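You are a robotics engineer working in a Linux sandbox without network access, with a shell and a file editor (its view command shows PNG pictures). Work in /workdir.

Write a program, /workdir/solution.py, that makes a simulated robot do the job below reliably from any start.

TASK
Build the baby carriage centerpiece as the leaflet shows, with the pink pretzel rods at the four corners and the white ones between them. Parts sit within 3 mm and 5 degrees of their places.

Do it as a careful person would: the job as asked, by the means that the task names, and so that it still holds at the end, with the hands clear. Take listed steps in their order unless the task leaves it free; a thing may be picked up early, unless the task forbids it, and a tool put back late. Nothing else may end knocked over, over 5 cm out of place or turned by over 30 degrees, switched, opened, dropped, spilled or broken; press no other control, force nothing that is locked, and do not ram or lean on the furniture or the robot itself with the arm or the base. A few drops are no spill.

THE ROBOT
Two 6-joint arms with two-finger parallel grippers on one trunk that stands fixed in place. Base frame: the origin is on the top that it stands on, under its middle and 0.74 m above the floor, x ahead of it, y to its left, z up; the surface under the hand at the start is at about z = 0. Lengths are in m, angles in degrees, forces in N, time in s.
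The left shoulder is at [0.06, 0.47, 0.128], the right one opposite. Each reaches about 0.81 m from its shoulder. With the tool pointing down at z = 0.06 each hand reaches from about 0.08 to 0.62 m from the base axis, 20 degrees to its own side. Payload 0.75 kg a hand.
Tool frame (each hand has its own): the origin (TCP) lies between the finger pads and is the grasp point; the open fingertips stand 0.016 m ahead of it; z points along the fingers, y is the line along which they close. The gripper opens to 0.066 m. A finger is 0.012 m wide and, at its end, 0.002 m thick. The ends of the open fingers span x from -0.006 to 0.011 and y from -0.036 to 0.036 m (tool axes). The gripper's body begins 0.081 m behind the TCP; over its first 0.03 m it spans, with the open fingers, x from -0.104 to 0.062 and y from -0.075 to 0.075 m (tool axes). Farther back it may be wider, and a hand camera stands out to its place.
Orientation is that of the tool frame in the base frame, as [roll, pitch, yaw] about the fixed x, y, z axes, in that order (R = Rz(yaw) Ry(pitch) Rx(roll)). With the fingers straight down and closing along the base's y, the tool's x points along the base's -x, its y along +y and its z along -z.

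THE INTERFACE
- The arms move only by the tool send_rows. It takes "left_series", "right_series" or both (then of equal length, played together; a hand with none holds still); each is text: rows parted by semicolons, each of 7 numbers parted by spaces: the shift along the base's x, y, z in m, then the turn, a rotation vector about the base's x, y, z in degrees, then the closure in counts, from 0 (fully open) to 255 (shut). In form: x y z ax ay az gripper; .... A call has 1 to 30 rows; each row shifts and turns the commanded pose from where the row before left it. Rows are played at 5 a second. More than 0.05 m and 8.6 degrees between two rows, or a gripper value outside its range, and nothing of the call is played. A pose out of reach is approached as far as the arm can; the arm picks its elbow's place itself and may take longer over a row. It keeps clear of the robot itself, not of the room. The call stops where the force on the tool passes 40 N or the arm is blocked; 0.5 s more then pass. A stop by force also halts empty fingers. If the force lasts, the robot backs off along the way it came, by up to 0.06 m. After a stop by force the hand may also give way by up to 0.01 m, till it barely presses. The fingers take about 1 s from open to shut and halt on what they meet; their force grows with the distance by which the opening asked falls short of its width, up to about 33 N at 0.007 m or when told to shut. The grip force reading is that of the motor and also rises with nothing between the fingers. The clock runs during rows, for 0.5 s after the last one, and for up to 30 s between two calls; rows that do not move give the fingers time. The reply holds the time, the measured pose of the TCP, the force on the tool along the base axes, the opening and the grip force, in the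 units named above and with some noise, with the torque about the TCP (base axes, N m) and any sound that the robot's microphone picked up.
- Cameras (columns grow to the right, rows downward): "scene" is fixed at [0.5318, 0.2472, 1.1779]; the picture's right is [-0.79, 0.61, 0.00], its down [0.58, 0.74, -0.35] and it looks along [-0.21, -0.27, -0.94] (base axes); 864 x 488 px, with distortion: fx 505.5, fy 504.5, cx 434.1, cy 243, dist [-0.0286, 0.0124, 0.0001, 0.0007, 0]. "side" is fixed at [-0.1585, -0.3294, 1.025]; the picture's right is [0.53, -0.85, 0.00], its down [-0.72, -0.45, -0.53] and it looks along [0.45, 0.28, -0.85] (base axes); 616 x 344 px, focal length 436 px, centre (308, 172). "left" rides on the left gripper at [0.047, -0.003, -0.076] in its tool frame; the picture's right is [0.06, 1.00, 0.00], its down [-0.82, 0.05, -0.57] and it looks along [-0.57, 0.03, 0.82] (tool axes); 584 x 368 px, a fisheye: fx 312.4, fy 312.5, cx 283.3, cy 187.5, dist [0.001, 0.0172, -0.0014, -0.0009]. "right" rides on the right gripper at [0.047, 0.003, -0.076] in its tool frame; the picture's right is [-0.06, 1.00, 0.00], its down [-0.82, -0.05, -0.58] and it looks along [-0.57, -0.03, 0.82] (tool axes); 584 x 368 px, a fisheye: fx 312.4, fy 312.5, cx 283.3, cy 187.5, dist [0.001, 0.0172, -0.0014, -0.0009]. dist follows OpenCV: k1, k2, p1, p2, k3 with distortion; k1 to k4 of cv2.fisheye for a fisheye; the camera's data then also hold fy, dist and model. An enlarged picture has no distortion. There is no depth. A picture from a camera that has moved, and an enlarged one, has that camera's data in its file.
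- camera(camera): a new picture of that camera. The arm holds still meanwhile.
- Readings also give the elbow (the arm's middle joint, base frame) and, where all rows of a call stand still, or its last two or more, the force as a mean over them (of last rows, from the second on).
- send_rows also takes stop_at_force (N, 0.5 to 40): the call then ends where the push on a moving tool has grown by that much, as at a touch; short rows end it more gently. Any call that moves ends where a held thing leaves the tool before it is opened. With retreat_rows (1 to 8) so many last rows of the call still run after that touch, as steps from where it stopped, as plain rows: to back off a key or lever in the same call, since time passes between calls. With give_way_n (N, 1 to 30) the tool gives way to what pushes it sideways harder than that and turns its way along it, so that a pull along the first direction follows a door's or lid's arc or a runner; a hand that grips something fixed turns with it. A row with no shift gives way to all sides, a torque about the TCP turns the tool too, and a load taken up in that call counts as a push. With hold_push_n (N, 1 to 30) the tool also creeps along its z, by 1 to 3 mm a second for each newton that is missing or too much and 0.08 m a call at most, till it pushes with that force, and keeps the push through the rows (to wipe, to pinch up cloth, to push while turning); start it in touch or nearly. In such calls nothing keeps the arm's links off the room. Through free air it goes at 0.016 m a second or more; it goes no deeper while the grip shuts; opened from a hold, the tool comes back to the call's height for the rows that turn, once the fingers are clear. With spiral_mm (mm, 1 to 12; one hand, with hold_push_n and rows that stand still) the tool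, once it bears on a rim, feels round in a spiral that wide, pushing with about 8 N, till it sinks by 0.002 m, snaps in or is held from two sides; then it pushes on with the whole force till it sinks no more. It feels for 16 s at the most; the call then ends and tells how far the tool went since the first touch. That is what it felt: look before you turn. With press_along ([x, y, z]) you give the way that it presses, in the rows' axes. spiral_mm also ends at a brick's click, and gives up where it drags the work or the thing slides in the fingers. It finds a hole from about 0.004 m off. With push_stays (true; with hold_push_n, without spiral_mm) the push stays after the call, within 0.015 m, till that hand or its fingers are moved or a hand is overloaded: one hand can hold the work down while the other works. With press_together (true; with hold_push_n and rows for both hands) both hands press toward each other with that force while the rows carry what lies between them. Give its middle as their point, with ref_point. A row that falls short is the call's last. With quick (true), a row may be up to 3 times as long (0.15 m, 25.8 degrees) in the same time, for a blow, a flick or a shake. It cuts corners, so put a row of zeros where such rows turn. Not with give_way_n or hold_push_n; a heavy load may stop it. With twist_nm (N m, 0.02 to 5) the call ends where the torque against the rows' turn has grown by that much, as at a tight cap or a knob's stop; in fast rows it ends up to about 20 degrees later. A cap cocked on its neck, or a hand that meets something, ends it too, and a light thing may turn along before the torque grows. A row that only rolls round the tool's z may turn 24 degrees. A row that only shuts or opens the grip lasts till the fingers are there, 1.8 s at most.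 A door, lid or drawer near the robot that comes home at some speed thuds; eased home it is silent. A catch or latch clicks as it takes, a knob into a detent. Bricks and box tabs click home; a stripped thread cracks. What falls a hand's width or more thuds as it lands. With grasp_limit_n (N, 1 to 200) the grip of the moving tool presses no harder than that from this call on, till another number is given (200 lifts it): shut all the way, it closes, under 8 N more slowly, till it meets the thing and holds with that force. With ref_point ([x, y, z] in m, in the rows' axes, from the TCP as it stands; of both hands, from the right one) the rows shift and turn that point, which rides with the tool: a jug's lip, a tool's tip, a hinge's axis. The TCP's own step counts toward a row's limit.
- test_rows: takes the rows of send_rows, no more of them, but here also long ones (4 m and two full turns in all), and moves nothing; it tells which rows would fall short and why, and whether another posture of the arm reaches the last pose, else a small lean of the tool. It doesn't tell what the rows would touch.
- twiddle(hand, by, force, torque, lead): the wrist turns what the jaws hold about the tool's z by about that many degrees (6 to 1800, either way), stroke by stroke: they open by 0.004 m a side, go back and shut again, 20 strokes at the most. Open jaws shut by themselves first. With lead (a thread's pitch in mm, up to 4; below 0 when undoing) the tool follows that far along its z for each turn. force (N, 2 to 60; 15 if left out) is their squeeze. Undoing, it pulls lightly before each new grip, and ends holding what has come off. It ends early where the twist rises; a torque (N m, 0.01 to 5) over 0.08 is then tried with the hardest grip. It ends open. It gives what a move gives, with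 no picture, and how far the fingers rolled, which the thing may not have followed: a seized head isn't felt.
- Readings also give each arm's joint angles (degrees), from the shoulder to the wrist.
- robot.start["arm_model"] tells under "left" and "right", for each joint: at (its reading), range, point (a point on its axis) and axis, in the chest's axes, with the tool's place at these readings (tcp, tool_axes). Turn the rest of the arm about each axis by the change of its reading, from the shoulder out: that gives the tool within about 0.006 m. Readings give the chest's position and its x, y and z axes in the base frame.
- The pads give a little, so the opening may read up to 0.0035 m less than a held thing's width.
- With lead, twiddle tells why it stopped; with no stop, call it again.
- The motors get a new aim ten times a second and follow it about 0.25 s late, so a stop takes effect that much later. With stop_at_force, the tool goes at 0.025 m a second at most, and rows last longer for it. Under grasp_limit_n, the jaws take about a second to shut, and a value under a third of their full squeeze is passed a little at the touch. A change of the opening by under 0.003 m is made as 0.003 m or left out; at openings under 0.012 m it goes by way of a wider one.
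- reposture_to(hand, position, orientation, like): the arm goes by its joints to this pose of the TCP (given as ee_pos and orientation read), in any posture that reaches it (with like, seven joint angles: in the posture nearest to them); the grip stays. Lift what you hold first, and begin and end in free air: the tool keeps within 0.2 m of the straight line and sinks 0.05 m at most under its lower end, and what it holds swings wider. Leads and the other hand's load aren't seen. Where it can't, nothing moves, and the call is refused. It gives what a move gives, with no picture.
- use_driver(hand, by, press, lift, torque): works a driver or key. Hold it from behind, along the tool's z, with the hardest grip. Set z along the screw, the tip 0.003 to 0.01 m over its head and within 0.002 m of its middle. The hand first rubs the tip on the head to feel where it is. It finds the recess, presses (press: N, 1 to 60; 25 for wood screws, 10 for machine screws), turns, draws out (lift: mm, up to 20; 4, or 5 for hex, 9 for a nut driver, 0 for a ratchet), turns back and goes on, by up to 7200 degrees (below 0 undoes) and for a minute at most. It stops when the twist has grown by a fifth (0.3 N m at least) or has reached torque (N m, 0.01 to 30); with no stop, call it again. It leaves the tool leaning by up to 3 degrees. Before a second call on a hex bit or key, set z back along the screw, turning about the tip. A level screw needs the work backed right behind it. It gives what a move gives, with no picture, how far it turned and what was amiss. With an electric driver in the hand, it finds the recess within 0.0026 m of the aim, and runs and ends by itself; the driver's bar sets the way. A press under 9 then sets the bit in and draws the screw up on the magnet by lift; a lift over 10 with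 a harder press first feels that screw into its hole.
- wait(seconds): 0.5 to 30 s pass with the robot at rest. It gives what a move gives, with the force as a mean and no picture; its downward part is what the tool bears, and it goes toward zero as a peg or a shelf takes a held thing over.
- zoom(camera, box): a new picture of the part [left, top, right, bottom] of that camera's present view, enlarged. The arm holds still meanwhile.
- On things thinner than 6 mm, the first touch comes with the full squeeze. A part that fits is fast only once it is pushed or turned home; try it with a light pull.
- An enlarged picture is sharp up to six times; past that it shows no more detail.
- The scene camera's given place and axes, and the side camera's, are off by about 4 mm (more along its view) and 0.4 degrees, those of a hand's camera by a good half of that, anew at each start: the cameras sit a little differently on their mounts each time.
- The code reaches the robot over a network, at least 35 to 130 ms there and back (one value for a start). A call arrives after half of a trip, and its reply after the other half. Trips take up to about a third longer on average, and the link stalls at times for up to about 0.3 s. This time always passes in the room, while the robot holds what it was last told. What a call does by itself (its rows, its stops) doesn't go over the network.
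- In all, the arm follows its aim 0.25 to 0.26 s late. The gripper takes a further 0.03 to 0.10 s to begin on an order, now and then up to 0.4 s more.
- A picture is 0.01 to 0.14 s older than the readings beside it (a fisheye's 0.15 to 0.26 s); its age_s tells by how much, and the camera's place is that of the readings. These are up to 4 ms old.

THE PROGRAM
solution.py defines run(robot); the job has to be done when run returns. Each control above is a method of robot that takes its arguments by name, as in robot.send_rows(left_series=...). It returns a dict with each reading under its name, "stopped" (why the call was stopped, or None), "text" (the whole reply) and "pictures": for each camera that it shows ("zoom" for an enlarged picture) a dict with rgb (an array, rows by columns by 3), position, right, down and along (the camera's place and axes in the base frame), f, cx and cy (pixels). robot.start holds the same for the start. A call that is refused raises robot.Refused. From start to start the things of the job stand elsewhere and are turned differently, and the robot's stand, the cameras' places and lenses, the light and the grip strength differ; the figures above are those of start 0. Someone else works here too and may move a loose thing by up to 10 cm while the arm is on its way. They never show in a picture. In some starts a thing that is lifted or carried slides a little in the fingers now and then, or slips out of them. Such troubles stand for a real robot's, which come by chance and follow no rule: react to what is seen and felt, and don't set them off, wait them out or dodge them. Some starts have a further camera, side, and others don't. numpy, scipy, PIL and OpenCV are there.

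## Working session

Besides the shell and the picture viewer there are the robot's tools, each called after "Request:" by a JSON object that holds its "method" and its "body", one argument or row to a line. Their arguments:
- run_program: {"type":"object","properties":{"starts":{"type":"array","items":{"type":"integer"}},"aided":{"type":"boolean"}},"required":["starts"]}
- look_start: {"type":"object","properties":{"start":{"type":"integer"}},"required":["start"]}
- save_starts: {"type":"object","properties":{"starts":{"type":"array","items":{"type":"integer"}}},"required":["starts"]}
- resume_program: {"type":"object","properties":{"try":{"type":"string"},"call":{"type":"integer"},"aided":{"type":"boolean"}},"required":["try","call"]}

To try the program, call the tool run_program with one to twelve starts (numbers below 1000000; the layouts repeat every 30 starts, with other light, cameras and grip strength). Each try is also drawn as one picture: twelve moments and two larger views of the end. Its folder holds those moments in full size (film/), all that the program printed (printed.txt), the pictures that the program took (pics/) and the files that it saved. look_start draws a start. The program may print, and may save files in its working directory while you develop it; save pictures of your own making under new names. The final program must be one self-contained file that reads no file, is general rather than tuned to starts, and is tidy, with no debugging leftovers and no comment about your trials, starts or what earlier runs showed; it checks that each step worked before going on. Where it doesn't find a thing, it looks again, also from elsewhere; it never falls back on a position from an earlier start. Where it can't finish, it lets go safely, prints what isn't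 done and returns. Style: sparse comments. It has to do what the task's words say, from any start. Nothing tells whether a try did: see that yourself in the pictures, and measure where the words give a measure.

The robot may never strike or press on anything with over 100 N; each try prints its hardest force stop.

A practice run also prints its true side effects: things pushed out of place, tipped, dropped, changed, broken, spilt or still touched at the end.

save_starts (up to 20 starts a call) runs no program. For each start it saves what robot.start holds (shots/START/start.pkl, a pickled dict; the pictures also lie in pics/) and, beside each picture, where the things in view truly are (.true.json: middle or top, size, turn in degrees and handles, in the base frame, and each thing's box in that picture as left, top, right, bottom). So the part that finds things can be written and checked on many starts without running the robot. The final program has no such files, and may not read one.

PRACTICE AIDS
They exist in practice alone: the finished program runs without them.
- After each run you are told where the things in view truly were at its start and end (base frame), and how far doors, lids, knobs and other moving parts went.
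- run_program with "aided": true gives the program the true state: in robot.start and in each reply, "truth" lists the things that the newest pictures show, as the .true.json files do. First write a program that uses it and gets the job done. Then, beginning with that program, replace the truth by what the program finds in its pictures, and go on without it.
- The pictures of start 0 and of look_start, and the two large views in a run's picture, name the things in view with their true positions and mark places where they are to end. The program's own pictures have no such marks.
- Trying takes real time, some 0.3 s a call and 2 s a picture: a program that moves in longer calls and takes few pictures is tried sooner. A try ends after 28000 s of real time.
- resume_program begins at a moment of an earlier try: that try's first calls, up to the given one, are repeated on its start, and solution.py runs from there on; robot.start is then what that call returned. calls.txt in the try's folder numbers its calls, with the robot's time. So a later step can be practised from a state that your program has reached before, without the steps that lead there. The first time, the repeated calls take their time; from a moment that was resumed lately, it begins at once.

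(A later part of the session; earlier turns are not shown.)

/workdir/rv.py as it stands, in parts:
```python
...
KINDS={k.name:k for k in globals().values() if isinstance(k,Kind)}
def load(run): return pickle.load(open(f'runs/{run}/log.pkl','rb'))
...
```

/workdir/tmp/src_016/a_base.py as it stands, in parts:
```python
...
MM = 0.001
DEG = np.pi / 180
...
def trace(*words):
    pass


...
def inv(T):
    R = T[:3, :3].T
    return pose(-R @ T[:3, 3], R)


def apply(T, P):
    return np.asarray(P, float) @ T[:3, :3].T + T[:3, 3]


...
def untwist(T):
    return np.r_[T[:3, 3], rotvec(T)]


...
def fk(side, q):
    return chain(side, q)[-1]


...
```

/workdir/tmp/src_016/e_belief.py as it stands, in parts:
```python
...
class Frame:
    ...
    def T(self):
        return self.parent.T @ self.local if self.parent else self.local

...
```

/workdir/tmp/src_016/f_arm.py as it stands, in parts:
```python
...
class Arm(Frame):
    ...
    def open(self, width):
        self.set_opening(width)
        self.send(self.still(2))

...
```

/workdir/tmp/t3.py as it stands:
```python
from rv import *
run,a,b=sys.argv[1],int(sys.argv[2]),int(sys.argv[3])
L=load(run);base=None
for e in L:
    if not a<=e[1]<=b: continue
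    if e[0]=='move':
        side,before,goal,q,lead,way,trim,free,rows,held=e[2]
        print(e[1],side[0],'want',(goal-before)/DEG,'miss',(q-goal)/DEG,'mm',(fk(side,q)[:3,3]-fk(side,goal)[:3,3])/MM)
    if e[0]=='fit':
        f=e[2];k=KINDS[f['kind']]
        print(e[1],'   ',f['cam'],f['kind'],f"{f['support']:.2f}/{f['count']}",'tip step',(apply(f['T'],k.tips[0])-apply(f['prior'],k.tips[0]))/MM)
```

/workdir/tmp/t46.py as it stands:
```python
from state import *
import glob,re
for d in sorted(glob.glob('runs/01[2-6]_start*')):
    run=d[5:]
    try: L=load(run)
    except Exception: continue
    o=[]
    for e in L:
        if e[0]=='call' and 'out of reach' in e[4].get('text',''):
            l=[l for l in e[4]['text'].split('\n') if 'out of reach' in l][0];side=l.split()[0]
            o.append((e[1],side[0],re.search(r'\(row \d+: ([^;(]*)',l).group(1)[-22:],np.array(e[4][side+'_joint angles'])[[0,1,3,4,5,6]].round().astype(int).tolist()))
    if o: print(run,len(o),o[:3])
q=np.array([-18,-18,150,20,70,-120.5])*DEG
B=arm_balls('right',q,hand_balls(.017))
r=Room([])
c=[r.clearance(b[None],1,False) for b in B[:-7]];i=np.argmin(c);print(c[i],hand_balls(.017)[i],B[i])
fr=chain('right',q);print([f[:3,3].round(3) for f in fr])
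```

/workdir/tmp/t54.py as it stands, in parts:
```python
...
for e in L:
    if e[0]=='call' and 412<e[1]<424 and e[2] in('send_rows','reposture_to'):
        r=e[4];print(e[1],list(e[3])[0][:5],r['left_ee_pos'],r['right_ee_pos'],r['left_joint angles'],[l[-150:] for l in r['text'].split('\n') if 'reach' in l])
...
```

```bash
cd /workdir; sed -n 1,200p runs/016_start32/trace.txt | awk '$1>=30 && $1<=225' | cut -c1-170 | head -90
```

```text
30 46s close in long panel 0.86 [ -0.75   0.2  -22.9   -0.03  -0.01  -0.31]
36 56s gripped long panel 3.0 [-0.89 -0.31 -0.73  0.05  0.03 -0.  ]
37 59s lifted 3.0
37 59s vantage right [ 0.07 -0.25  0.18] hidden 0.0 score 0.84
42 74s watch [0.81 0.92] [0.85 0.75] [72.07  3.99] 0.39 [ 0.41 -0.86  0.28]
46 78s watch [0.83 0.9 ] [0.85 0.77] [61.3   0.67] 0.29 [-0.19  0.18  0.03]
49 80s watch [0.84 0.86] [0.86 0.76] [58.5  0.5] 0.24 [ 0.1  -0.1  -0.19]
52 83s rethink long panel 2 0.83 0.68 [-0.09  2.42  2.49  2.56  0.33  0.17]
52 83s watch [0.83 0.92] [0.85 0.8 ] [55.16  2.11] 0.27 [ 0.08 -0.08 -0.01]
52 83s peck 0 0.16
56 87s watch [0.84 0.89] [0.86 0.78] [58.76  3.64] 0.22 [ 0.73 -0.14 -0.08]
60 90s watch [0.83 0.92] [0.87 0.77] [56.52  2.79] 0.21 [ 0.07 -0.01  0.25]
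64 94s watch [0.83 0.91] [0.85 0.77] [57.38  1.76] 0.19 [ 0.1   0.04 -0.22]
67 97s rethink long panel 2 0.83 0.68 [ 0.39  2.59  2.43  2.81  0.26 -0.08]
67 97s watch [0.83 0.91] [0.86 0.81] [55.14  2.13] 0.25 [ 0.41 -0.05 -0.18]
67 97s peck 1 0.14
71 101s watch [0.83 0.95] [0.86 0.8 ] [60.22  2.55] 0.21 [ 0.38 -0.15  0.12]
75 105s watch [0.83 0.93] [0.85 0.76] [59.87  2.63] 0.19 [ 0.36 -0.12  0.12]
78 107s watch [0.83 0.9 ] [0.85 0.77] [58.72  2.06] 0.18 [ 0.22 -0.07 -0.14]
81 110s rethink long panel 2 0.84 0.68 [0.1  2.76 2.39 3.11 0.31 0.03]
81 110s watch [0.83 0.91] [0.86 0.79] [55.12  3.65] 0.23 [ 0.69 -0.06 -0.13]
81 110s peck 2 0.12
84 112s watch [0.82 0.9 ] [0.85 0.75] [57.81  1.13] 0.19 [ 0.28 -0.09 -0.14]
87 114s watch [0.84 0.87] [0.86 0.76] [59.05  0.51] 0.17 [ 0.24 -0.04 -0.2 ]
90 117s rethink long panel 2 0.83 0.67 [0.24 2.54 2.52 2.78 0.31 0.04]
90 117s watch [0.84 0.92] [0.86 0.79] [55.08  1.82] 0.23 [ 0.22 -0.05  0.01]
90 117s peck 3 0.08
91 120s vantage right [ 0.18 -0.11  0.15] hidden 0.0 score 1.04
94 125s watch [0.83 0.91] [0.91 0.76] [68.87  3.88] 0.28 [ 0.9  -0.07  0.03]
98 129s watch [0.85 0.93] [0.89 0.77] [63.88  1.49] 0.2 [ 0.11 -0.06  0.02]
102 132s watch [0.86 0.9 ] [0.88 0.75] [57.38  0.81] 0.18 [ 0.1   0.02 -0.04]
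105 134s watch [0.86 0.91] [0.89 0.78] [57.67  0.9 ] 0.16 [ 0.05 -0.06 -0.02]
109 138s watch [0.85 0.91] [0.89 0.76] [57.96  0.58] 0.15 [ 0.13  0.03 -0.03]
112 141s rethink long panel 2 0.85 0.69 [0.18 2.36 2.17 2.57 0.31 0.16]
112 141s watch [0.86 0.94] [0.9  0.79] [55.16  1.64] 0.21 [ 0.09 -0.04  0.08]
112 141s peck 4 0.16
116 145s watch [0.85 0.92] [0.9  0.79] [59.83  2.45] 0.18 [0.31 0.01 0.22]
120 149s watch [0.86 0.93] [0.89 0.77] [57.77  1.12] 0.16 [0.05 0.01 0.18]
123 151s watch [0.84 0.92] [0.9  0.75] [56.99  0.78] 0.15 [ 0.09  0.09 -0.07]
126 153s rethink long panel 2 0.86 0.51 [-0.08 -0.5   1.74 -0.44  0.3  -0.  ]
126 153s watch [0.85 0.92] [0.9  0.79] [55.01  1.73] 0.21 [ 0.35 -0.01 -0.15]
126 153s peck 5 0.01
129 155s watch [0.86 0.94] [0.88 0.77] [59.06  2.4 ] 0.17 [ 0.35 -0.08  0.15]
133 159s watch [0.87 0.91] [0.89 0.79] [57.21  3.38] 0.16 [ 0.21 -0.04  0.14]
137 163s watch [0.86 0.9 ] [0.89 0.76] [57.69  1.66] 0.15 [-0.18  0.05 -0.09]
140 166s rethink long panel 2 0.85 0.72 [-0.92  2.24  1.94  2.32  0.25  0.14]
140 166s watch [0.85 0.9 ] [0.9 0.8] [55.13  3.28] 0.21 [-0.07 -0.03  0.08]
140 166s peck 6 0.13
144 169s watch [0.84 0.91] [0.88 0.77] [59.95  4.54] 0.17 [ 0.63 -0.13  0.06]
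148 173s watch [0.85 0.91] [0.9  0.76] [58.7  2.7] 0.16 [ 0.29 -0.02  0.11]
151 175s watch [0.86 0.95] [0.9  0.76] [57.73  1.41] 0.14 [ 0.1  -0.02  0.05]
154 178s rethink long panel 2 0.85 0.53 [-0.   -0.68  1.97 -0.6   0.26  0.22]
154 178s watch [0.86 0.92] [0.91 0.79] [55.07  3.06] 0.2 [ 0.47 -0.01  0.28]
154 178s peck 7 0.07
155 181s vantage right [ 0.19 -0.11  0.15] hidden 0.0 score 1.54
157 181s watch [0.82 0.93] [0.9  0.77] [71.13  5.32] 0.24 [1.09 0.03 0.38]
161 185s watch [0.86 0.92] [0.88 0.78] [59.51  1.74] 0.18 [ 0.02  0.05 -0.  ]
164 187s watch [0.86 0.95] [0.9  0.75] [57.84  2.14] 0.16 [ 0.22 -0.07 -0.01]
167 189s watch [0.86 0.91] [0.9  0.76] [57.98  1.81] 0.14 [ 0.13 -0.12 -0.02]
170 191s watch [0.85 0.93] [0.89 0.75] [57.75  1.61] 0.13 [ 0.14 -0.08 -0.02]
173 193s rethink long panel 2 0.83 0.69 [0.26 2.08 1.83 2.14 0.15 0.13]
173 193s watch [0.85 0.93] [0.9  0.78] [55.06  2.02] 0.2 [-0.42 -0.02  0.13]
173 193s peck 8 0.06
177 197s watch [0.86 0.93] [0.88 0.76] [57.61  1.97] 0.17 [ 0.36  0.08 -0.2 ]
181 201s watch [0.86 0.92] [0.9  0.75] [58.81  1.05] 0.15 [ 0.26 -0.12  0.11]
185 205s watch [0.85 0.94] [0.9  0.76] [55.07  1.87] 0.14 [-0.06  0.05  0.31]
188 207s rethink long panel 2 0.84 0.52 [-0.11 -0.28  1.89 -0.01  0.09  0.17]
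188 207s watch [0.85 0.93] [0.9  0.77] [55.02  2.61] 0.21 [1.23 0.02 0.16]
188 207s peck 9 0.02
192 211s watch [0.86 0.92] [0.9  0.74] [58.27  0.87] 0.17 [ 0.27 -0.08  0.07]
196 214s watch [0.85 0.92] [0.9  0.77] [62.59  3.45] 0.15 [ 0.7  -0.17  0.04]
199 217s watch [0.86 0.9 ] [0.89 0.75] [58.44  0.74] 0.14 [ 0.21 -0.05  0.05]
202 219s rethink long panel 2 0.85 0.68 [-0.07  2.58  2.16  2.92 -0.12 -0.08]
202 219s watch [0.84 0.88] [0.9  0.77] [48.55  0.74] 0.2 [-0.22 -0.22 -0.18]
202 219s peck 10 -6.45
205 224s rethink long panel 2 0.84 0.7 [-0.37  2.88  2.72  3.11 -0.07  0.13]
205 224s watch [0.84 0.86] [0.91 0.78] [0.22 0.7 ] 0.34 [-0.31 -0.03  0.03]
209 229s inspect long panel True [ 0.2  -0.03  0.29 -0.51 -0.1   0.05] 0.39 0.52 doubt 0.33
209 229s plan long panel left 1.03 [ 0. 39. 45.] tilt 30.0
214 241s close in long panel 0.75 [ -0.07  -1.32 -44.55   0.16   0.35   0.14]
217 244s close in long panel 0.79 [  1.12  -0.03 -22.97   0.    -0.15  -0.12]
222 253s gripped long panel 3.0 [-0.96 -0.01  1.11 -0.07 -0.04  0.09]
223 256s lifted 3.0
223 256s vantage right [ 0.19 -0.19  0.18] hidden 0.0 score 0.31
```

```bash
cd /workdir; ./py tmp/t3.py 016_start32 45 85 | cut -c1-200
```

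```text
46     right chassis 0.83/678 tip step [-0.14  0.11 -0.04]
46     left chassis 0.90/135 tip step [0.35 0.36 0.16]
46     right long panel 0.85/245 tip step [-0.2   0.14 -0.73]
46     left long panel 0.77/153 tip step [-0.08  0.11  0.17]
47 l want [-0.03 -0.27  1.03 -0.08 -1.01 -0.01] miss [-0.02 -0.18  0.31 -0.03 -0.16  0.21] mm [-0.51  0.49 -0.03]
49     right chassis 0.84/648 tip step [-0.12 -0.04  0.07]
49     left chassis 0.86/144 tip step [-0.02  0.19 -0.16]
49     right long panel 0.86/245 tip step [-0.77 -0.11 -0.05]
49     left long panel 0.76/151 tip step [-0.03  0.08  0.09]
50 l want [-0.05  0.28  1.53  0.05 -1.67 -0.27] miss [-0.06 -0.38 -0.71 -0.03  0.41  0.22] mm [-0.09 -1.34  6.86]
52     right chassis 0.83/634 tip step [-0.01  0.01 -0.03]
52     left chassis 0.92/127 tip step [-0.13 -0.29 -0.07]
52     right long panel 0.85/247 tip step [ 0.19  0.59 -0.5 ]
52     left long panel 0.80/153 tip step [-0.13  0.18  0.1 ]
53 l want [-0.13 -0.36  0.03  0.04  0.44 -0.13] miss [-0.08  0.19  0.16 -0.04  0.28 -0.04] mm [-1.33  1.06 -2.34]
54 l want [ 0.08 -0.19 -0.16  0.04 -0.28  0.04] miss [-0.    0.14 -0.34  0.05 -0.15  0.06] mm [ 0.87 -1.63  0.57]
56     right chassis 0.84/635 tip step [-0.09  0.02  0.06]
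56     left chassis 0.89/132 tip step [-0.07  0.29 -0.19]
56     right long panel 0.86/244 tip step [ 0.45 -0.22 -0.04]
56     left long panel 0.78/156 tip step [-0.22  0.22  0.14]
57 l want [-0.11  0.02  0.07 -0.2   0.62 -0.17] miss [-0.05 -0.07 -0.02  0.    0.3   0.04] mm [-0.78  0.76  0.7 ]
58 l want [ 0.05  0.07  0.02 -0.   -0.3  -0.04] miss [ 0.16  0.2  -0.02 -0.05 -0.09 -0.1 ] mm [ 1.24  0.06 -1.6 ]
60     right chassis 0.83/619 tip step [ 0.06 -0.    0.06]
60     left chassis 0.92/127 tip step [ 0.03 -0.24  0.08]
60     right long panel 0.87/241 tip step [ 0.04 -0.15 -0.01]
60     left long panel 0.77/152 tip step [-0.2   0.19  0.12]
61 l want [-0.26 -0.2   0.04 -0.02  0.23 -0.  ] miss [ 0.04  0.09  0.16 -0.04 -0.18  0.28] mm [ 0.22  0.04 -1.6 ]
62 l want [-0.04 -0.09 -0.16  0.04  0.18 -0.28] miss [ 0.01  0.04  0.12  0.05 -0.13  0.26] mm [ 0.22  0.05 -0.92]
64     right chassis 0.83/626 tip step [-0.05 -0.01 -0.03]
64     left chassis 0.91/132 tip step [ 0.29 -0.32 -0.16]
64     right long panel 0.85/245 tip step [-0.1  -0.03  0.2 ]
64     left long panel 0.77/154 tip step [-0.14  0.14  0.12]
65 l want [-0.12  0.07  1.67 -0.08 -1.67 -0.35] miss [-0.04 -0.76 -0.06  0.09  0.01  0.08] mm [-0.02 -0.02  6.75]
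67     right chassis 0.83/601 tip step [0.18 0.09 0.07]
67     left chassis 0.91/127 tip step [-0.22  0.2  -0.23]
67     right long panel 0.86/247 tip step [-0.21  0.36 -0.42]
67     left long panel 0.81/153 tip step [-0.12  0.16  0.15]
68 l want [-0.05  0.05 -0.65 -0.14  1.   -0.21] miss [-0.1  -0.13  0.17 -0.06  0.1   0.17] mm [-1.36  0.52  0.25]
69 l want [ 0.1   0.13 -0.17  0.06 -0.1  -0.17] miss [ 0.09 -0.12 -0.19 -0.11  0.15  0.07] mm [0.43 0.03 2.05]
71     right chassis 0.83/645 tip step [-0.04  0.    0.12]
71     left chassis 0.95/123 tip step [ 0.09 -0.38  0.06]
71     right long panel 0.86/240 tip step [ 0.53 -0.13  0.03]
71     left long panel 0.80/154 tip step [-0.11  0.09  0.19]
72 l want [-0.2   0.18  0.08 -0.04  0.14 -0.08] miss [-0.13  0.06 -0.28  0.1   0.19 -0.21] mm [-0.54 -0.66  0.9 ]
73 l want [ 0.13 -0.06  0.28 -0.1  -0.19  0.21] miss [-0.04  0.05 -0.43 -0.04  0.2  -0.11] mm [-0.05 -1.04  1.79]
75     right chassis 0.83/652 tip step [-0.01 -0.03  0.1 ]
75     left chassis 0.93/126 tip step [-0.22  0.1  -0.12]
75     right long panel 0.85/246 tip step [ 0.24 -0.21 -0.16]
75     left long panel 0.76/159 tip step [-0.11  0.08  0.16]
76 l want [-0.09 -0.08  0.46 -0.05 -0.    0.04] miss [-0.   -0.04 -0.03  0.05 -0.    0.15] mm [ 0.2  -0.03  0.49]
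78     right chassis 0.83/638 tip step [-0.03 -0.06  0.02]
78     left chassis 0.90/127 tip step [ 0.47  0.2  -0.13]
78     right long panel 0.85/244 tip step [-0.41 -0.42 -0.11]
78     left long panel 0.77/155 tip step [-0.08  0.08  0.13]
79 l want [-0.13  0.16  1.77 -0.03 -1.7  -0.28] miss [-0.   -0.47 -0.55  0.06  0.2   0.22] mm [ 0.7  -1.12  6.77]
81     right chassis 0.83/619 tip step [-0.04 -0.02  0.03]
81     left chassis 0.91/131 tip step [-0.4  -0.19 -0.01]
81     right long panel 0.86/243 tip step [ 0.26  0.25 -0.48]
81     left long panel 0.79/156 tip step [-0.17  0.16  0.23]
82 l want [-0.15 -0.09 -0.44 -0.24  1.17 -0.26] miss [ 0.04 -0.14  0.25 -0.1  -0.21  0.17] mm [-0.09  0.24 -0.11]
84     right chassis 0.82/621 tip step [ 0.01 -0.08  0.08]
84     left chassis 0.90/131 tip step [ 0.09 -0.18  0.34]
84     right long panel 0.85/246 tip step [ 0.3 -0.6 -0.6]
84     left long panel 0.75/155 tip step [-0.16  0.11  0.21]
85 l want [-0.09  0.09 -0.2  -0.04  0.41 -0.22] miss [-0.06 -0.24  0.36  0.   -0.22  0.17] mm [-0.74  0.39  0.14]
```

```bash
cd /workdir; cat > tmp/t50.py <<'E'
from state import *
import glob,re,collections
C=collections.Counter();ex={}
for d in sorted(glob.glob('runs/01[4-6]_start*')):
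    run=d[5:]
    try: L=load(run)
    except Exception: continue
    for e in L:
        if e[0]=='call' and e[2] in('send_rows','reposture_to'):
            for l in e[4].get('text','').split('\n'):
                if re.match(r'(left_|right_|clock|chest)',l): continue
                k=re.sub(r'-?\d+\.?\d*','#',l)[:150];C[k]+=1;ex.setdefault(k,(run,e[1],l))
for k,n in C.most_common(25): print(n,ex[k][0],ex[k][1],ex[k][2][:420])
E
./py tmp/t50.py; ./py tmp/t46.py
```

```text
4464 014_start2 4 right joints allow a turn about the tool's z of: [170.0, -170.0]
3994 014_start2 2 left joints allow a turn about the tool's z of: [170.0, -170.0]
528 016_start13 1392 stops so far: 1, the hardest at 40 N
126 016_start35 420 left hand out of reach, approached as far as the arm can: row 1 (row 1: the arm would meet the robot's body; short by 0.007 m and 1.0 degrees)
72 016_start18 916 right hand out of reach, approached as far as the arm can: row 20 (row 20: joint 5 at its end (1 is at the shoulder); short by 0.008 m and 2.0 degrees)
4 016_start13 1392 stopped in row 4 (right hand): the force on the tool passed its limit at 40 N (the readings are from after the stop); the commanded pose is now the measured one
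4 016_start18 985 right hand out of reach, approached as far as the arm can: row 1 (row 1: the arm is stretched; short by 0.007 m and 1.0 degrees)
3 016_start13 732 right hand out of reach, approached as far as the arm can: row 2 (row 2: the arm would meet the robot's body; short by 0.007 m and 0.0 degrees)
1 015_start18 529 stopped in row 3 (right hand): the held thing left the tool; the commanded pose is now the measured one
1 015_start32 707 heard: thud
1 016_start35 702 stopped in row 2 (left hand): the force on the tool passed its limit at 40 N (the readings are from after the stop); the commanded pose is now the measured one
1 016_start35 775 stopped in row 5 (left hand): the held thing left the tool; the commanded pose is now the measured one
016_start13 2 [(732, 'r', " meet the robot's body", [-18, -18, 150, 20, 70, -120]), (733, 'r', " meet the robot's body", [-18, -18, 149, 19, 72, -121])]
016_start18 77 [(907, 'r', " meet the robot's body", [121, 6, 90, -38, 106, 42]), (916, 'r', 'joint 5 at its end ', [7, -5, 85, -8, 125, 1]), (919, 'r', 'joint 5 at its end ', [9, -4, 82, -11, 125, 0])]
016_start35 126 [(420, 'l', " meet the robot's body", [88, 30, 98, -60, 52, -67]), (421, 'l', " meet the robot's body", [88, 30, 98, -60, 52, -67]), (423, 'l', " meet the robot's body", [88, 30, 98, -60, 52, -67])]
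-0.0017710204211103583 [ 0.02  0.03 -0.05  0.01] [ 0.18 -0.48  0.1   0.01]
[array([ 0.06, -0.47,  0.13]), array([ 0.06, -0.47,  0.13]), array([ 0.03, -0.46,  0.43]), array([ 0.17, -0.51,  0.3 ]), array([ 0.24, -0.53,  0.23]), array([ 0.21, -0.48,  0.14]), array([ 0.19, -0.45,  0.05])]
```

```bash
cd /workdir; awk '$1>=770' runs/016_start35/trace.txt | cut -c1-150 | head -30; cat src/d_search.py
```

```text
770 967s watch [0.75 0.72] [0.7  0.81] [23.28  6.1 ] 0.09 [-0.01 -0.5   0.68]
774 971s rethink wheel 2 0.39 0.75 [ 0.17 -0.22 -0.4   3.63  0.3   0.6 ]
774 971s JUMPED
774 971s watch [0.75 0.7 ] [0. 0. 1.] [22.98 12.99] 0.11 [-2.6  -1.55  1.12]
775 STOPPED stopped in row 5 (left hand): the held thing left the tool; the commanded pose is now the 
776 977s TROUBLE the wheel slipped out of the fingers
778 977s vantage left [-0.09 -0.09  0.15] hidden 0.0 score 0.45
781 984s vantage right [ 0.07 -0.25  0.18] hidden 0.0 score 0.68
783 990s vantage left [0.03 0.12 0.15] hidden 0.0 score 0.53
786 999s vantage right [ 0.07 -0.26  0.18] hidden 0.0 score 1.48
792 1016s refind scene wheel 0.26
794 1016s refind side wheel 0.0
794 1016s vantage left [-0.07  0.27  0.34] hidden 0.0 score 0.62
797 1020s refind left wheel 0.14
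798 1025s TROUBLE the wheel cannot be found
798 1025s plan wheel left 0.63 [ 56. -56.  30.] tilt 52.24
801 1035s rethink wheel 1 0.44 0.51 [ 0.6  -2.89 -0.83 12.45 -4.97  3.42]
801 1035s TROUBLE the wheel lies differently than was thought
801 1035s plan wheel left 0.67 [ 56. -56.  30.] tilt 45.0
807 1051s close in wheel 0.89 [ -0.2    3.62 -41.82  -0.35  -0.17  -1.05]
810 1055s close in wheel 0.87 [ -0.2    5.1  -20.01   0.11   0.04  -1.06]
816 1065s gripped wheel 54.1 [-0.24  3.03  2.33  0.07 -0.16 -0.74]
817 1068s lifted 54.1
817 1068s vantage right [-0.07 -0.25  0.18] hidden 0.0 score 0.87
822 1086s watch [0.76 0.68] [0.72 0.84] [40.06  1.21] 0.18 [ 0.27 -0.5   2.31]
826 1090s watch [0.77 0.71] [0.87 0.85] [28.54 13.86] 0.14 [ 1.14 -1.42  0.2 ]
830 1094s watch [0.   0.63] [0.84 0.86] [27.41  4.2 ] 0.13 [-0.38  0.85 -0.06]
834 1098s watch [0.   0.66] [0.86 0.86] [26.95 12.03] 0.13 [ 0.41 -0.78  0.28]
838 1102s rethink chassis 2 0.38 0.54 [-0.59  0.01 -0.56 -0.24 -0.03  2.79]
838 1102s JUMPED


# ---------------------------------------------------------------- searching a picture for things on the table

CELL, LEVEL = 0.0025, 0.008
TINTS = {TEAL: (0, -1, 0), PINK: (0, 0.45, -0.8), WHITE: (0.6, 0, -0.4)}


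class Template:
    """Edge and colour samples of a shape as seen from above."""

    def __init__(self, shape):
        centre, radius = shape.bounds
        self.centre, self.radius = np.r_[centre[:2], 0], np.linalg.norm((shape.corners() - centre)[:, :2], axis=1).max()
        eye = self.centre + (0.001, 0.002, 3.0)
        view = View(dict(rgb=np.zeros((1600, 1600, 3), np.uint8), position=eye, right=EX, down=-EY, along=-EZ, f=8000, cx=800, cy=800))
        e = Edges(shape, np.eye(4), view, step=8)
        rows = np.flatnonzero(np.abs(e.along[:, 2]) < 0.9)
        rows = rows[np.unique(np.linspace(0, len(rows) - 1, 110).astype(int))]
        self.edges = [(p - self.centre, np.arctan2(n[1], n[0]), tuple(CONTRAST[a, b]))
                      for p, n, a, b in zip(e.P[rows], e.across[rows], *e.paint[:, rows])]
        spots = self.centre + np.c_[np.random.default_rng(0).uniform(-radius, radius, (6000, 2)), np.zeros(6000)]
        t, paint, _ = shape.cast(eye, unit(spots - eye))
        hits = eye + unit(spots - eye) * np.minimum(t, 9)[:, None] - self.centre
        self.spots = [(hits[i], p) for p in TINTS for i in np.flatnonzero(paint == p)[:min(24, (paint == p).sum() // 3)]]


class Ground:
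    """A picture laid out on level planes over a patch of the table."""

    def __init__(self, view, low, high):
        self.view, self.eye, self.low, self.high = view, view.T, low, high
        c = np.log(view.rgb.astype(np.float32) + 24) @ OPPONENTS
        self.colours = cv2.GaussianBlur(c, (0, 0), max(0.5, 0.4 * CELL * view.f / max(view.T[2, 3], 0.2)))

    def plane(self, xs, ys, z):
        """The colours on a plane, and their gradients."""
        X, Y = np.meshgrid(xs, ys, indexing='ij')
        self.view.T = self.eye
        uv = self.view.pixels(np.c_[X.ravel(), Y.ravel(), np.full(X.size, z)]).reshape(X.shape + (2,))
        c = cv2.remap(self.colours, uv.astype(np.float32), None, cv2.INTER_LINEAR, borderMode=cv2.BORDER_REPLICATE)
        seen = self.view.inside(uv, 1)
        gx, gy = (cv2.Sobel(c, -1, i, 1 - i, ksize=3, scale=1 / (8 * 0.03)) * seen[..., None] for i in (0, 1))
        return (c - np.median(c[seen][::7], 0) if seen.any() else c) * seen[..., None], gx, gy

    @staticmethod
    def edge_map(gx, gy, sector, contrast):
        c, s = float(np.cos(sector * np.pi / 12)), float(np.sin(sector * np.pi / 12))
        across, along = gx * c + gy * s, gx * s - gy * c
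        g = np.maximum(cv2.transform(across * across - 3 * along * along, np.ones((1, 3))), 0)
        if any(contrast):
            g *= cv2.transform(across, np.array([contrast], float)) > 0
        return cv2.dilate((g / (g + 2) * 255).astype(np.uint8), np.ones((2, 2), np.uint8))

    def search(self, template, count):
        """The best few poses on the table, each with a score from 0 to 1."""
        m, found = int(template.radius / CELL) + 2, []
        xs, ys = (np.arange(a - m * CELL, b + m * CELL, CELL) for a, b in zip(self.low, self.high))
        nx, ny = len(xs) - 2 * m, len(ys) - 2 * m
        yaws = np.linspace(0, 2 * np.pi, int(np.clip(template.radius / CELL * 3.2, 36, 150)), endpoint=False)
        scores = np.zeros((len(yaws), nx, ny), np.uint16)

        def vote(k, p, layer):
            i, j = m + np.round(rot(EZ * yaws[k])[:2] @ p / CELL).astype(int)
            scores[k] += layer[i:i + nx, j:j + ny]

        for level in {round(p[2] / LEVEL) for p, *_ in template.edges + template.spots}:
            (colours, gx, gy), maps = self.plane(xs, ys, level * LEVEL), {}
            for p, angle, contrast in [e for e in template.edges if round(e[0][2] / LEVEL) == level]:
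                for k, yaw in enumerate(yaws):
                    key = round((angle + yaw) / np.pi * 12) % (24 if any(contrast) else 12), contrast
                    if key not in maps:
                        maps[key] = self.edge_map(gx, gy, *key)
                    vote(k, p, maps[key])
            for p, paint in [s for s in template.spots if round(s[0][2] / LEVEL) == level]:
                if paint not in maps:
                    maps[paint] = (np.clip(colours @ np.float32(TINTS[paint]) / 0.4, 0, 1) * 255).astype(np.uint8)
                for k in range(len(yaws)):
                    vote(k, p, maps[paint])
        for _ in range(count):
            k, i, j = np.unravel_index(scores.argmax(), scores.shape)
            T = flat(xs[i + m], ys[j + m], yaws[k]) @ pose(-template.centre)
            found.append((scores[k, i, j] / (255 * len(template.edges + template.spots)), T))
            near = (k + np.arange(-(len(yaws) // 14), len(yaws) // 14 + 1)) % len(yaws)
            scores[near, max(i - 6, 0):i + 7, max(j - 6, 0):j + 7] = 0
        return found
```

```bash
cd /workdir; ./py rv.py 016_start35 789 790 791 792 795 796 797 s=400 c=4
```

```text
(no output)
```

View /workdir/tmp/a.png

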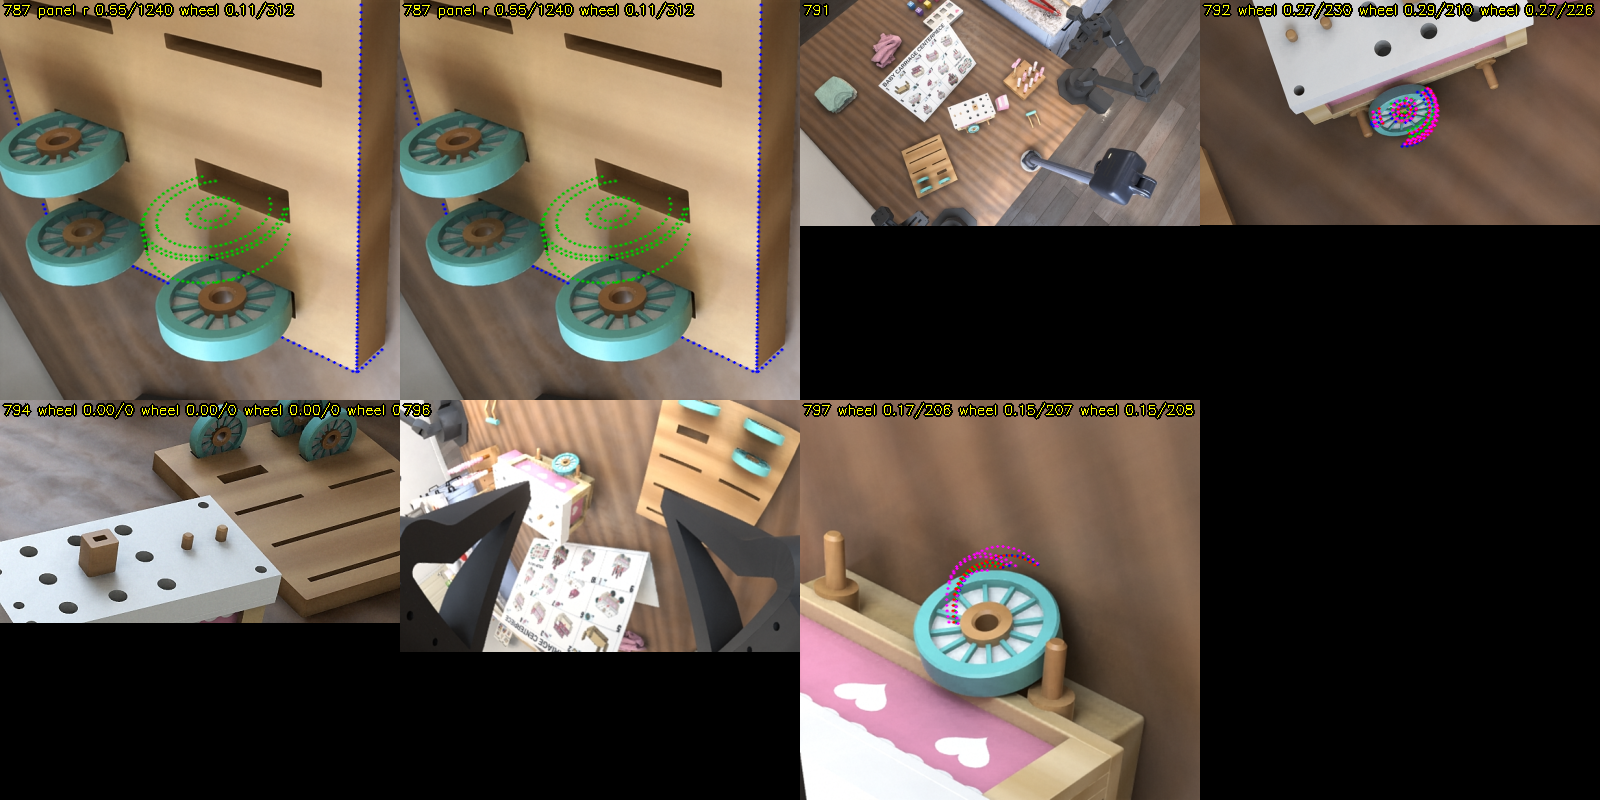

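```bash
cd /workdir; ls runs | grep -E '^01[2-6]_start' | tr '\n' ' '; echo; for d in runs/01[3-6]_start*; do grep -H -E "slipped|not seen in the fingers|left the tool" $d/trace.txt | cut -c1-130 | head -3; done; cat > tmp/t51.py <<'E'
from state import *
import glob
# in-hand jumps: first own-camera fit after each lift vs. the prior
for d in sorted(glob.glob('runs/01[3-6]_start*')):
    run=d[5:]
    try: L=load(run)
    except Exception: continue
    held={'left':None,'right':None};loc={};o=[];n=0
    for e in L:
        if e[0]=='arm':
            if e[6]!=held[e[2]]:
                if e[2] in loc and len(loc[e[2]])>1:
                    A=loc[e[2]];n+=1
                    D=[untwist(T@inv(A[0][1])) for _,T in A[1:]]
                    big=[(A[i+1][0],x) for i,x in enumerate(D) if np.linalg.norm(x[:3])>.005 or np.linalg.norm(x[3:])>6*DEG]
                    if big: o.append((held[e[2]],A[0][0],big[0][0],(big[0][1]/np.r_[[MM]*3,[DEG]*3]).round()[[0,2,4]].tolist()))
                loc.pop(e[2],None)
            held[e[2]]=e[6]
        if e[0]=='fit':
            f=e[2]
            for s in held:
                if held[s]==f['kind'] and f['cam']==s:
                    a=f['arms'][s];A=fk(s,a[0]+a[1])
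                    if np.linalg.norm(A[:3,3]-apply(f['prior'],KINDS[f['kind']].middle))<.09:
                        if s not in loc: loc[s]=[(e[1],inv(A)@f['prior'])]
                        if f['support']>.55: loc[s].append((e[1],inv(A)@f['T']))
    print(run,n,o)
E
./py tmp/t51.py
```

```text
012_start3 012_start4 012_start5 013_start1 013_start11 013_start15 013_start17 013_start2 013_start9 014_start2 014_start34 014_start41 015_start10 015_start12 015_start13 015_start18 015_start32 015_start35 016_start13 016_start16 016_start18 016_start3 016_start32 016_start35 
runs/015_start18/trace.txt:529 STOPPED stopped in row 3 (right hand): the held thing left the tool; the commanded pose is now the
runs/015_start18/trace.txt:530 825s TROUBLE the hood slipped out of the fingers
runs/016_start35/trace.txt:775 STOPPED stopped in row 5 (left hand): the held thing left the tool; the commanded pose is now the 
runs/016_start35/trace.txt:776 977s TROUBLE the wheel slipped out of the fingers
013_start11 11 []
013_start15 10 []
013_start17 7 []
014_start2 0 []
014_start34 26 [('white rod', 541, 541, [-4.0, 5.0, 1.0]), ('white rod', 693, 693, [-1.0, 1.0, -7.0]), ('pink rod', 771, 783, [-1.0, 2.0, -10.0]), ('pink rod', 815, 815, [-2.0, 5.0, 0.0]), ('pink rod', 860, 871, [1.0, -1.0, -10.0]), ('sign', 896, 1020, [3.0, -1.0, -7.0])]
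014_start41 30 [('white rod', 584, 590, [4.0, -4.0, -10.0]), ('white rod', 631, 639, [-3.0, 4.0, 0.0]), ('pink rod', 779, 791, [-3.0, 4.0, 3.0]), ('pink rod', 1347, 1352, [5.0, 7.0, -5.0]), ('pink rod', 1398, 1438, [4.0, -4.0, -6.0])]
015_start10 20 [('handle', 431, 433, [-1.0, 1.0, 7.0])]
015_start12 25 [('wheel', 394, 394, [4.0, 3.0, -0.0])]
015_start13 11 []
015_start18 9 []
015_start32 19 [('pink rod', 645, 704, [3.0, -10.0, -11.0]), ('pink rod', 802, 844, [3.0, -4.0, -4.0]), ('pink rod', 925, 925, [1.0, -6.0, -4.0])]
015_start35 25 [('wheel', 535, 641, [3.0, -1.0, -6.0])]
016_start13 19 [('white rod', 784, 803, [-2.0, -8.0, 0.0]), ('white rod', 895, 928, [2.0, -5.0, -1.0]), ('white rod', 993, 1004, [-2.0, -12.0, -1.0]), ('pink rod', 1074, 1093, [-1.0, -11.0, -1.0]), ('pink rod', 1172, 1195, [3.0, -11.0, -9.0]), ('pink rod', 1251, 1265, [-1.0, -7.0, -1.0]), ('pink rod', 1292, 1351, [2.0, -4.0, -6.0]), ('sign', 1428, 1483, [-2.0, -1.0, 6.0])]
016_start16 13 [('wheel', 421, 421, [-7.0, 7.0, 1.0])]
016_start18 24 [('long panel', 70, 88, [5.0, 1.0, -1.0])]
016_start3 26 []
016_start32 22 [('sign', 1062, 1127, [5.0, -2.0, -3.0])]
016_start35 9 [('wheel', 293, 614, [15.0, -13.0, -0.0])]
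```

```bash
cd /workdir; for r in 013_start11 013_start15 013_start17 014_start34 014_start41 015_start10 015_start12 015_start13 015_start18 015_start32 015_start35 016_start13 016_start16 016_start18 016_start3 016_start32; do echo == $r; grep -A9 "gripped hood" runs/$r/trace.txt | grep -E "gripped|lifted|watch|rethink|STOP|TROUB" | head -4 | cut -c1-130; done
```

```text
== 013_start11
342 818s gripped hood 57.0 [ 0.5  -0.33  0.48  0.02 -0.02 -0.03] [-0.34  0.64  0.16  0.02 -0.08  0.06]
343 821s lifted 57.0
348 836s watch [[True, True], [True, True]] [ 7.26  5.5  27.35 -0.12 -3.37 -0.83] [0.15 0.17 0.14 0.21 0.17 0.12]
352 841s watch [[True, True], [True, True]] [ 0.72  0.07 16.45 -0.27 -0.31  0.03] [0.09 0.12 0.11 0.14 0.11 0.08]
== 013_start15
339 823s gripped hood 56.8 [-1.43 -0.17 -1.31  0.14  0.04 -0.21] [-1.3  -0.36 -1.31  0.21  0.04 -0.22]
340 826s lifted 56.8
345 841s watch [[True, True], [True, True]] [ 1.31 -1.61 29.91 -1.25  0.63 -1.26] [0.13 0.2  0.19 0.19 0.15 0.14]
348 844s watch [[True, True], [True, True]] [-0.77 -0.57 18.79  0.03 -0.26 -0.15] [0.09 0.13 0.14 0.13 0.12 0.09]
== 013_start17
== 014_start34
464 801s gripped hood 56.8 [-0.53 -0.05 -0.42  0.06 -0.02  0.02]
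465 804s lifted 56.8
470 817s watch ['11', '11'] [26.76  2.41] 0.34 [ 0.16 -0.05 -0.16]
472 821s watch ['11'] [18.73  0.95] 0.27 [ 0.12 -0.03 -0.04]
== 014_start41
498 896s gripped hood 57.0 [ 0.35 -0.1   0.1  -0.04 -0.08 -0.18]
499 899s lifted 57.0
504 914s watch ['11', '11'] [22.73  3.83] 0.22 [-0.16 -2.   -0.74]
506 918s watch ['11'] [20.22  0.83] 0.28 [-0.11  0.2  -0.07]
== 015_start10
391 659s gripped hood 56.7 [-1.78  2.42 -5.85 -0.53 -0.16  0.23]
393 663s lifted 54.5
399 683s watch [0.81 0.69] [0.74 0.83] [21.4   1.16] 0.44 [-0.77 -3.98  0.38]
402 685s watch [0.92 0.9 ] [0.78 0.82] [20.18  0.46] 0.17 [-0.07  0.04 -0.11]
== 015_start12
427 678s gripped hood 57.0 [ 0.81 -0.68 -0.13  0.07  0.17  0.04]
428 681s lifted 57.0
433 696s watch [0.65 0.92] [0.83 0.88] [26.9   2.08] 0.4 [-0.67  1.26 -0.02]
437 700s watch [0.86 0.96] [0.83 0.88] [18.5   1.35] 0.12 [-0.33  0.45 -0.12]
== 015_start13
426 721s gripped hood 57.1 [ 0.93  0.89 -0.66 -0.17  0.18 -0.22]
427 724s lifted 57.1
432 736s watch [0.78 0.87] [0.89 0.87] [26.11  1.03] 0.33 [-0.58 -0.14 -0.61]
435 739s watch [0.92 0.86] [0.85 0.87] [19.6   0.88] 0.17 [-0.06 -0.12  0.43]
== 015_start18
528 822s gripped hood 57.7 [ 0.14 -0.2  -0.44  0.09  0.16 -0.03]
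529 STOPPED stopped in row 3 (right hand): the held thing left the tool; the commanded pose is now the
530 825s TROUBLE the hood slipped out of the fingers
537 848s TROUBLE there is no way to fit the hood
== 015_start32
425 726s gripped hood 57.0 [-0.61 -0.64 -0.21  0.02 -0.07  0.04]
426 729s lifted 57.0
431 744s watch [0.81 0.93] [0.89 0.87] [25.65  2.12] 0.36 [-0.46  0.33 -0.38]
433 746s watch [0.81] [0.84] [19.7   0.47] 0.29 [0.04 0.08 0.12]
== 015_start35
956 1285s gripped hood 56.8 [-0.62  0.24  0.15 -0.12  0.01 -0.05]
957 1288s lifted 56.8
962 1304s watch [0.62 0.96] [0.81 0.91] [24.95  0.41] 0.46 [0.62 0.84 0.29]
965 1309s watch [0.9] [0.77] [17.96  0.81] 0.3 [-0.07  0.09 -0.19]
== 016_start13
692 1228s gripped hood 57.1 [ 0.29 -0.71  0.29  0.31  0.04 -0.06]
693 1231s lifted 57.1
698 1247s watch [0.66 0.97] [0.87 0.83] [24.41  1.7 ] 0.61 [-0.83 -0.13 -0.84]
702 1251s watch [0.94 0.98] [0.75 0.84] [19.16  0.89] 0.13 [ 0.49 -0.68  0.91]
== 016_start16
576 1030s gripped hood 56.9 [ 0.28 -0.76  0.57  0.19  0.06  0.02]
577 1033s lifted 56.9
582 1047s rethink chassis 2 0.21 0.63 [-3.99 -8.71 -1.39  0.04  0.    5.51]
582 1047s rethink hood 2 0.15 0.24 [ 4.34 -3.54 -8.13  0.21  8.   -0.09]
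== 016_start18
844 1430s gripped hood 56.9 [ 0.03  0.3  -0.25 -0.18  0.1  -0.12]
845 1433s lifted 56.9
851 1455s watch [0.74 0.94] [0.79 0.84] [22.84  3.55] 0.52 [-0.26  1.61 -0.79]
855 1459s watch [0.81 0.93] [0.78 0.84] [19.06  0.63] 0.12 [ 0.19 -0.06  0.26]
== 016_start3
772 1374s gripped hood 56.8 [-0.54  0.57  0.12  0.   -0.06 -0.12]
773 1376s lifted 56.8
778 1390s watch [0.72 0.87] [0.76 0.87] [17.59  3.16] 0.38 [ 0.11 -6.5   0.13]
781 1393s watch [0.93 0.95] [0.83 0.87] [19.75  1.48] 0.17 [ 0.18 -0.16  0.44]
== 016_start32
620 1001s gripped hood 57.0 [-0.38 -0.21  0.33  0.03 -0.03 -0.25]
621 1004s lifted 57.0
627 1025s watch [0.8  0.91] [0.85 0.86] [25.27  2.05] 0.34 [ 0.83  0.   -0.33]
631 1030s watch [0.81 0.92] [0.82 0.86] [18.47  0.47] 0.18 [-0.01  0.19  0.08]
```

```bash
cd /workdir; for d in runs/016_start*; do tail -n 2 $d/printed.txt | tr '\n' ' '; echo; done; df -h /workdir | tail -1; du -sh runs; for d in runs/016_start{3,32,18,13}; do echo $d; grep -E " plan | shove |TROUBLE|touch up|detour" $d/trace.txt | awk '{printf "%s:%s%s ", $1,substr($3,1,5),($3=="plan"?"-" substr($4,1,4):"")}'; echo; done
```

```text
Not in place: handle (1). real 4117s cpu 428s calls 1567 
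Not in place: wheel (1), hood (1), handle (1), white rod (4), pink rod (4), sign (1). real 1916s cpu 197s calls 699 
Not in place: handle (1). real 3768s cpu 391s calls 1550 
The carriage is built. real 3449s cpu 316s calls 1388 
The carriage is built. real 3363s cpu 284s calls 1374 
Not in place: wheel (2), hood (1), handle (1), white rod (4), pink rod (4), sign (1). real 2314s cpu 186s calls 1080 
/dev/vda        252G  5.7G   76G   7% /
4.2G	runs
runs/016_start3
24:shove 44:plan-long 86:plan-long 134:plan-end 171:plan-end 210:plan-deck 257:shove 281:plan-whee 336:plan-whee 416:shove 456:plan-whee 489:plan-whee 534:shove 578:shove 631:touch 631:plan-whee 667:touch 667:plan-whee 709:touch 733:touch 760:plan-hood 797:shove 835:plan-whee 866:plan-hand 907:shove 938:touch 961:plan-whit 994:plan-whit 1034:plan-whit 1069:plan-whit 1107:plan-pink 1142:plan-pink 1180:plan-pink 1220:plan-pink 1267:plan-sign 
runs/016_start32
23:plan-long 209:plan-long 253:plan-end 290:plan-end 331:plan-deck 374:plan-whee 407:plan-whee 441:shove 472:plan-whee 535:plan-whee 574:shove 605:plan-hood 648:plan-hand 694:plan-whit 729:plan-whit 765:plan-whit 802:plan-whit 847:plan-pink 850:TROUB 855:plan-pink 895:touch 917:plan-pink 956:plan-pink 991:plan-pink 995:TROUB 1000:plan-pink 1044:plan-sign 1261:TROUB 1261:plan-sign 1319:touch 
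runs/016_start18
32:shove 51:plan-long 116:plan-long 155:plan-end 195:plan-end 234:plan-deck 277:shove 303:plan-whee 430:plan-whee 464:shove 501:touch 521:plan-whee 564:plan-whee 671:shove 714:touch 737:touch 763:shove 807:touch 832:plan-hood 872:shove 915:plan-hand 939:TROUB 945:plan-hand 968:TROUB 973:plan-hand 995:TROUB 1004:plan-hand 1019:TROUB 1024:plan-hand 1046:TROUB 1046:plan-hand 1069:TROUB 1078:plan-whit 1102:TROUB 1109:plan-whit 1127:TROUB 1136:plan-whit 1180:plan-whit 1219:plan-whit 1260:plan-whit 1299:TROUB 1306:plan-pink 1342:plan-pink 1378:plan-pink 1417:plan-pink 1464:plan-sign 1509:touch 1541:TROUB 1548:TROUB 
runs/016_start13
21:plan-long 100:plan-long 147:plan-end 192:plan-end 233:plan-deck 275:shove 298:plan-whee 335:plan-whee 371:shove 403:plan-whee 435:plan-whee 483:TROUB 483:shove 518:plan-whee 639:shove 680:plan-hood 719:detou 737:TROUB 742:detou 758:TROUB 763:plan-whit 826:plan-whit 874:plan-whit 942:touch 971:plan-whit 1053:plan-pink 1152:plan-pink 1230:plan-pink 1270:plan-pink 1385:plan-sign 1399:TROUB 1406:plan-sign 1557:TROUB 1563:TROUB 1565:TROUB 1567:TROUB 
```

```bash
cd /workdir; cat > tmp/t52.py <<'E'
import sys,glob,collections,re
D=collections.defaultdict(list)
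for f in sorted(sum([glob.glob(f'runs/{r}_start*/trace.txt') for r in sys.argv[1:]],[])):
    k=None
    for l in open(f):
        m=re.match(r'\d+ \d+s plan (.*) (left|right)',l)
        if m: k=m.group(1);D[k].append(0)
        if ' peck ' in l and k: D[k][-1]+=1
for k,v in D.items(): print(k,sorted(v))
E
./py tmp/t52.py 015 016; awk '$1>=1044 && $1<=1130' runs/016_start32/trace.txt | grep -v rethink | cut -c1-140 | head -50
```

```text
long panel [1, 1, 1, 1, 1, 1, 1, 1, 1, 1, 1, 1, 1, 1, 1, 1, 1, 1, 1, 1, 2, 2, 3, 11]
end panel [1, 1, 1, 1, 1, 1, 1, 1, 1, 1, 1, 1, 1, 1, 1, 1, 1, 1, 1, 1, 1, 1, 1, 2]
deck [1, 1, 1, 1, 1, 1, 1, 1, 1, 1, 1, 1]
wheel [0, 0, 0, 0, 0, 0, 0, 1, 1, 1, 1, 1, 1, 1, 1, 1, 1, 1, 1, 1, 1, 1, 1, 1, 1, 1, 1, 1, 1, 1, 1, 1, 1, 1, 1, 1, 1, 1, 1, 1, 1, 1, 1, 2, 2, 2, 2, 2, 3, 3, 3, 5, 5, 9, 9, 9, 9, 12, 14, 16, 17, 18, 21]
hood [0, 0, 1, 1, 1, 1, 1, 1, 1, 1, 1]
handle [0, 0, 0, 0, 0, 0, 1, 1, 1, 1, 1, 1]
white rod [0, 0, 1, 1, 1, 1, 1, 1, 1, 1, 1, 1, 1, 1, 1, 1, 1, 1, 1, 1, 1, 1, 1, 1, 1, 1, 1, 1, 1, 1, 2, 3, 3, 4]
pink rod [0, 0, 0, 1, 1, 1, 1, 1, 1, 1, 1, 1, 1, 1, 1, 1, 1, 1, 1, 1, 1, 1, 1, 1, 1, 1, 1, 1, 2, 2, 3, 3, 4, 5, 5]
sign [0, 1, 1, 1, 1, 3, 4, 4, 6, 16]
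1044 1735s plan sign right 0.31 [20.  0. 26.] tilt 45.0
1048 1745s close in sign 0.9 [  7.01   1.27 -40.46  -0.47  -2.57   0.32]
1051 1749s close in sign 0.92 [  0.01   0.63 -22.07  -0.07  -0.02   0.07]
1056 1758s gripped sign 6.5 [ 0.81  0.55 -0.42  0.04 -0.11  0.15]
1057 1761s lifted 6.5
1057 1761s vantage left [0.   0.26 0.18] hidden 0.0 score 0.53
1063 1777s watch [0.77 0.87 0.75] [0.75 0.91 0.76] [42.96  1.1 ] 0.49 [ 0.04 -0.07  0.27]
1068 1782s watch [0.75 0.9  0.87 0.83] [0.79 0.9  0.82 0.87] [33.93  0.14] 0.27 [ 0.03 -0.18  0.08]
1072 1786s watch [0.78 0.92] [0.76 0.89] [27.98  1.19] 0.28 [-0.02 -0.28  0.01]
1076 1789s watch [0.7  0.92 0.86] [0.77 0.84 0.72] [25.65  1.15] 0.33 [-0.38 -0.85 -0.19]
1076 1789s peck 0 -0.35
1080 1794s watch [0.75 0.86] [0.74 0.84] [28.66  0.99] 0.34 [ 0.2   0.15 -0.13]
1084 1797s watch [0.76 0.88 0.88] [0.77 0.82 0.75] [26.43  2.4 ] 0.43 [-0.09  0.42  0.03]
1084 1797s peck 1 0.43
1089 1801s watch [0.73 0.87 0.87] [0.78 0.81 0.81] [29.27  0.43] 0.34 [ 0.04  0.15 -0.15]
1093 1804s watch [0.71 0.88 0.87] [0.76 0.86 0.76] [26.15  1.81] 0.39 [-0.57 -0.04 -0.05]
1093 1804s peck 2 0.15
1098 1809s watch [0.77 0.89 0.87] [0.77 0.87 0.76] [28.72  1.19] 0.31 [ 0.14  0.11 -0.09]
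1101 1811s watch [0.74 0.87] [0.74 0.86] [28.13  0.5 ] 0.29 [ 0.11  0.12 -0.07]
1104 1814s watch [0.73 0.89] [0.78 0.83] [26.06  1.79] 0.48 [-0.1   0.2  -0.12]
1104 1814s peck 3 0.06
1105 1817s vantage left [0.   0.26 0.18] hidden 0.0 score 1.29
1109 1825s watch [0.78 0.75] [0.81 0.74] [42.73  3.86] 0.6 [-0.3   0.92 -0.13]
1114 1830s watch [0.87 0.87 0.8 ] [0.83 0.75 0.86] [33.18  0.95] 0.49 [-0.03 -0.1   0.03]
1119 1834s watch [0.91 0.87 0.76] [0.83 0.79 0.87] [28.37  2.74] 0.38 [ 0.16 -0.16 -0.06]
1123 1838s watch [0.89 0.87] [0.83 0.73] [28.14  0.93] 0.32 [ 0.19  0.14 -0.03]
1125 1840s watch [0.89] [0.82] [28.84  0.73] 0.32 [ 0.07 -0.06 -0.04]
1129 1842s watch [0.87 0.87 0.78] [0.82 0.77 0.88] [26.49  3.8 ] 0.43 [-0.42  0.39 -0.02]
1129 1842s peck 4 0.49
```

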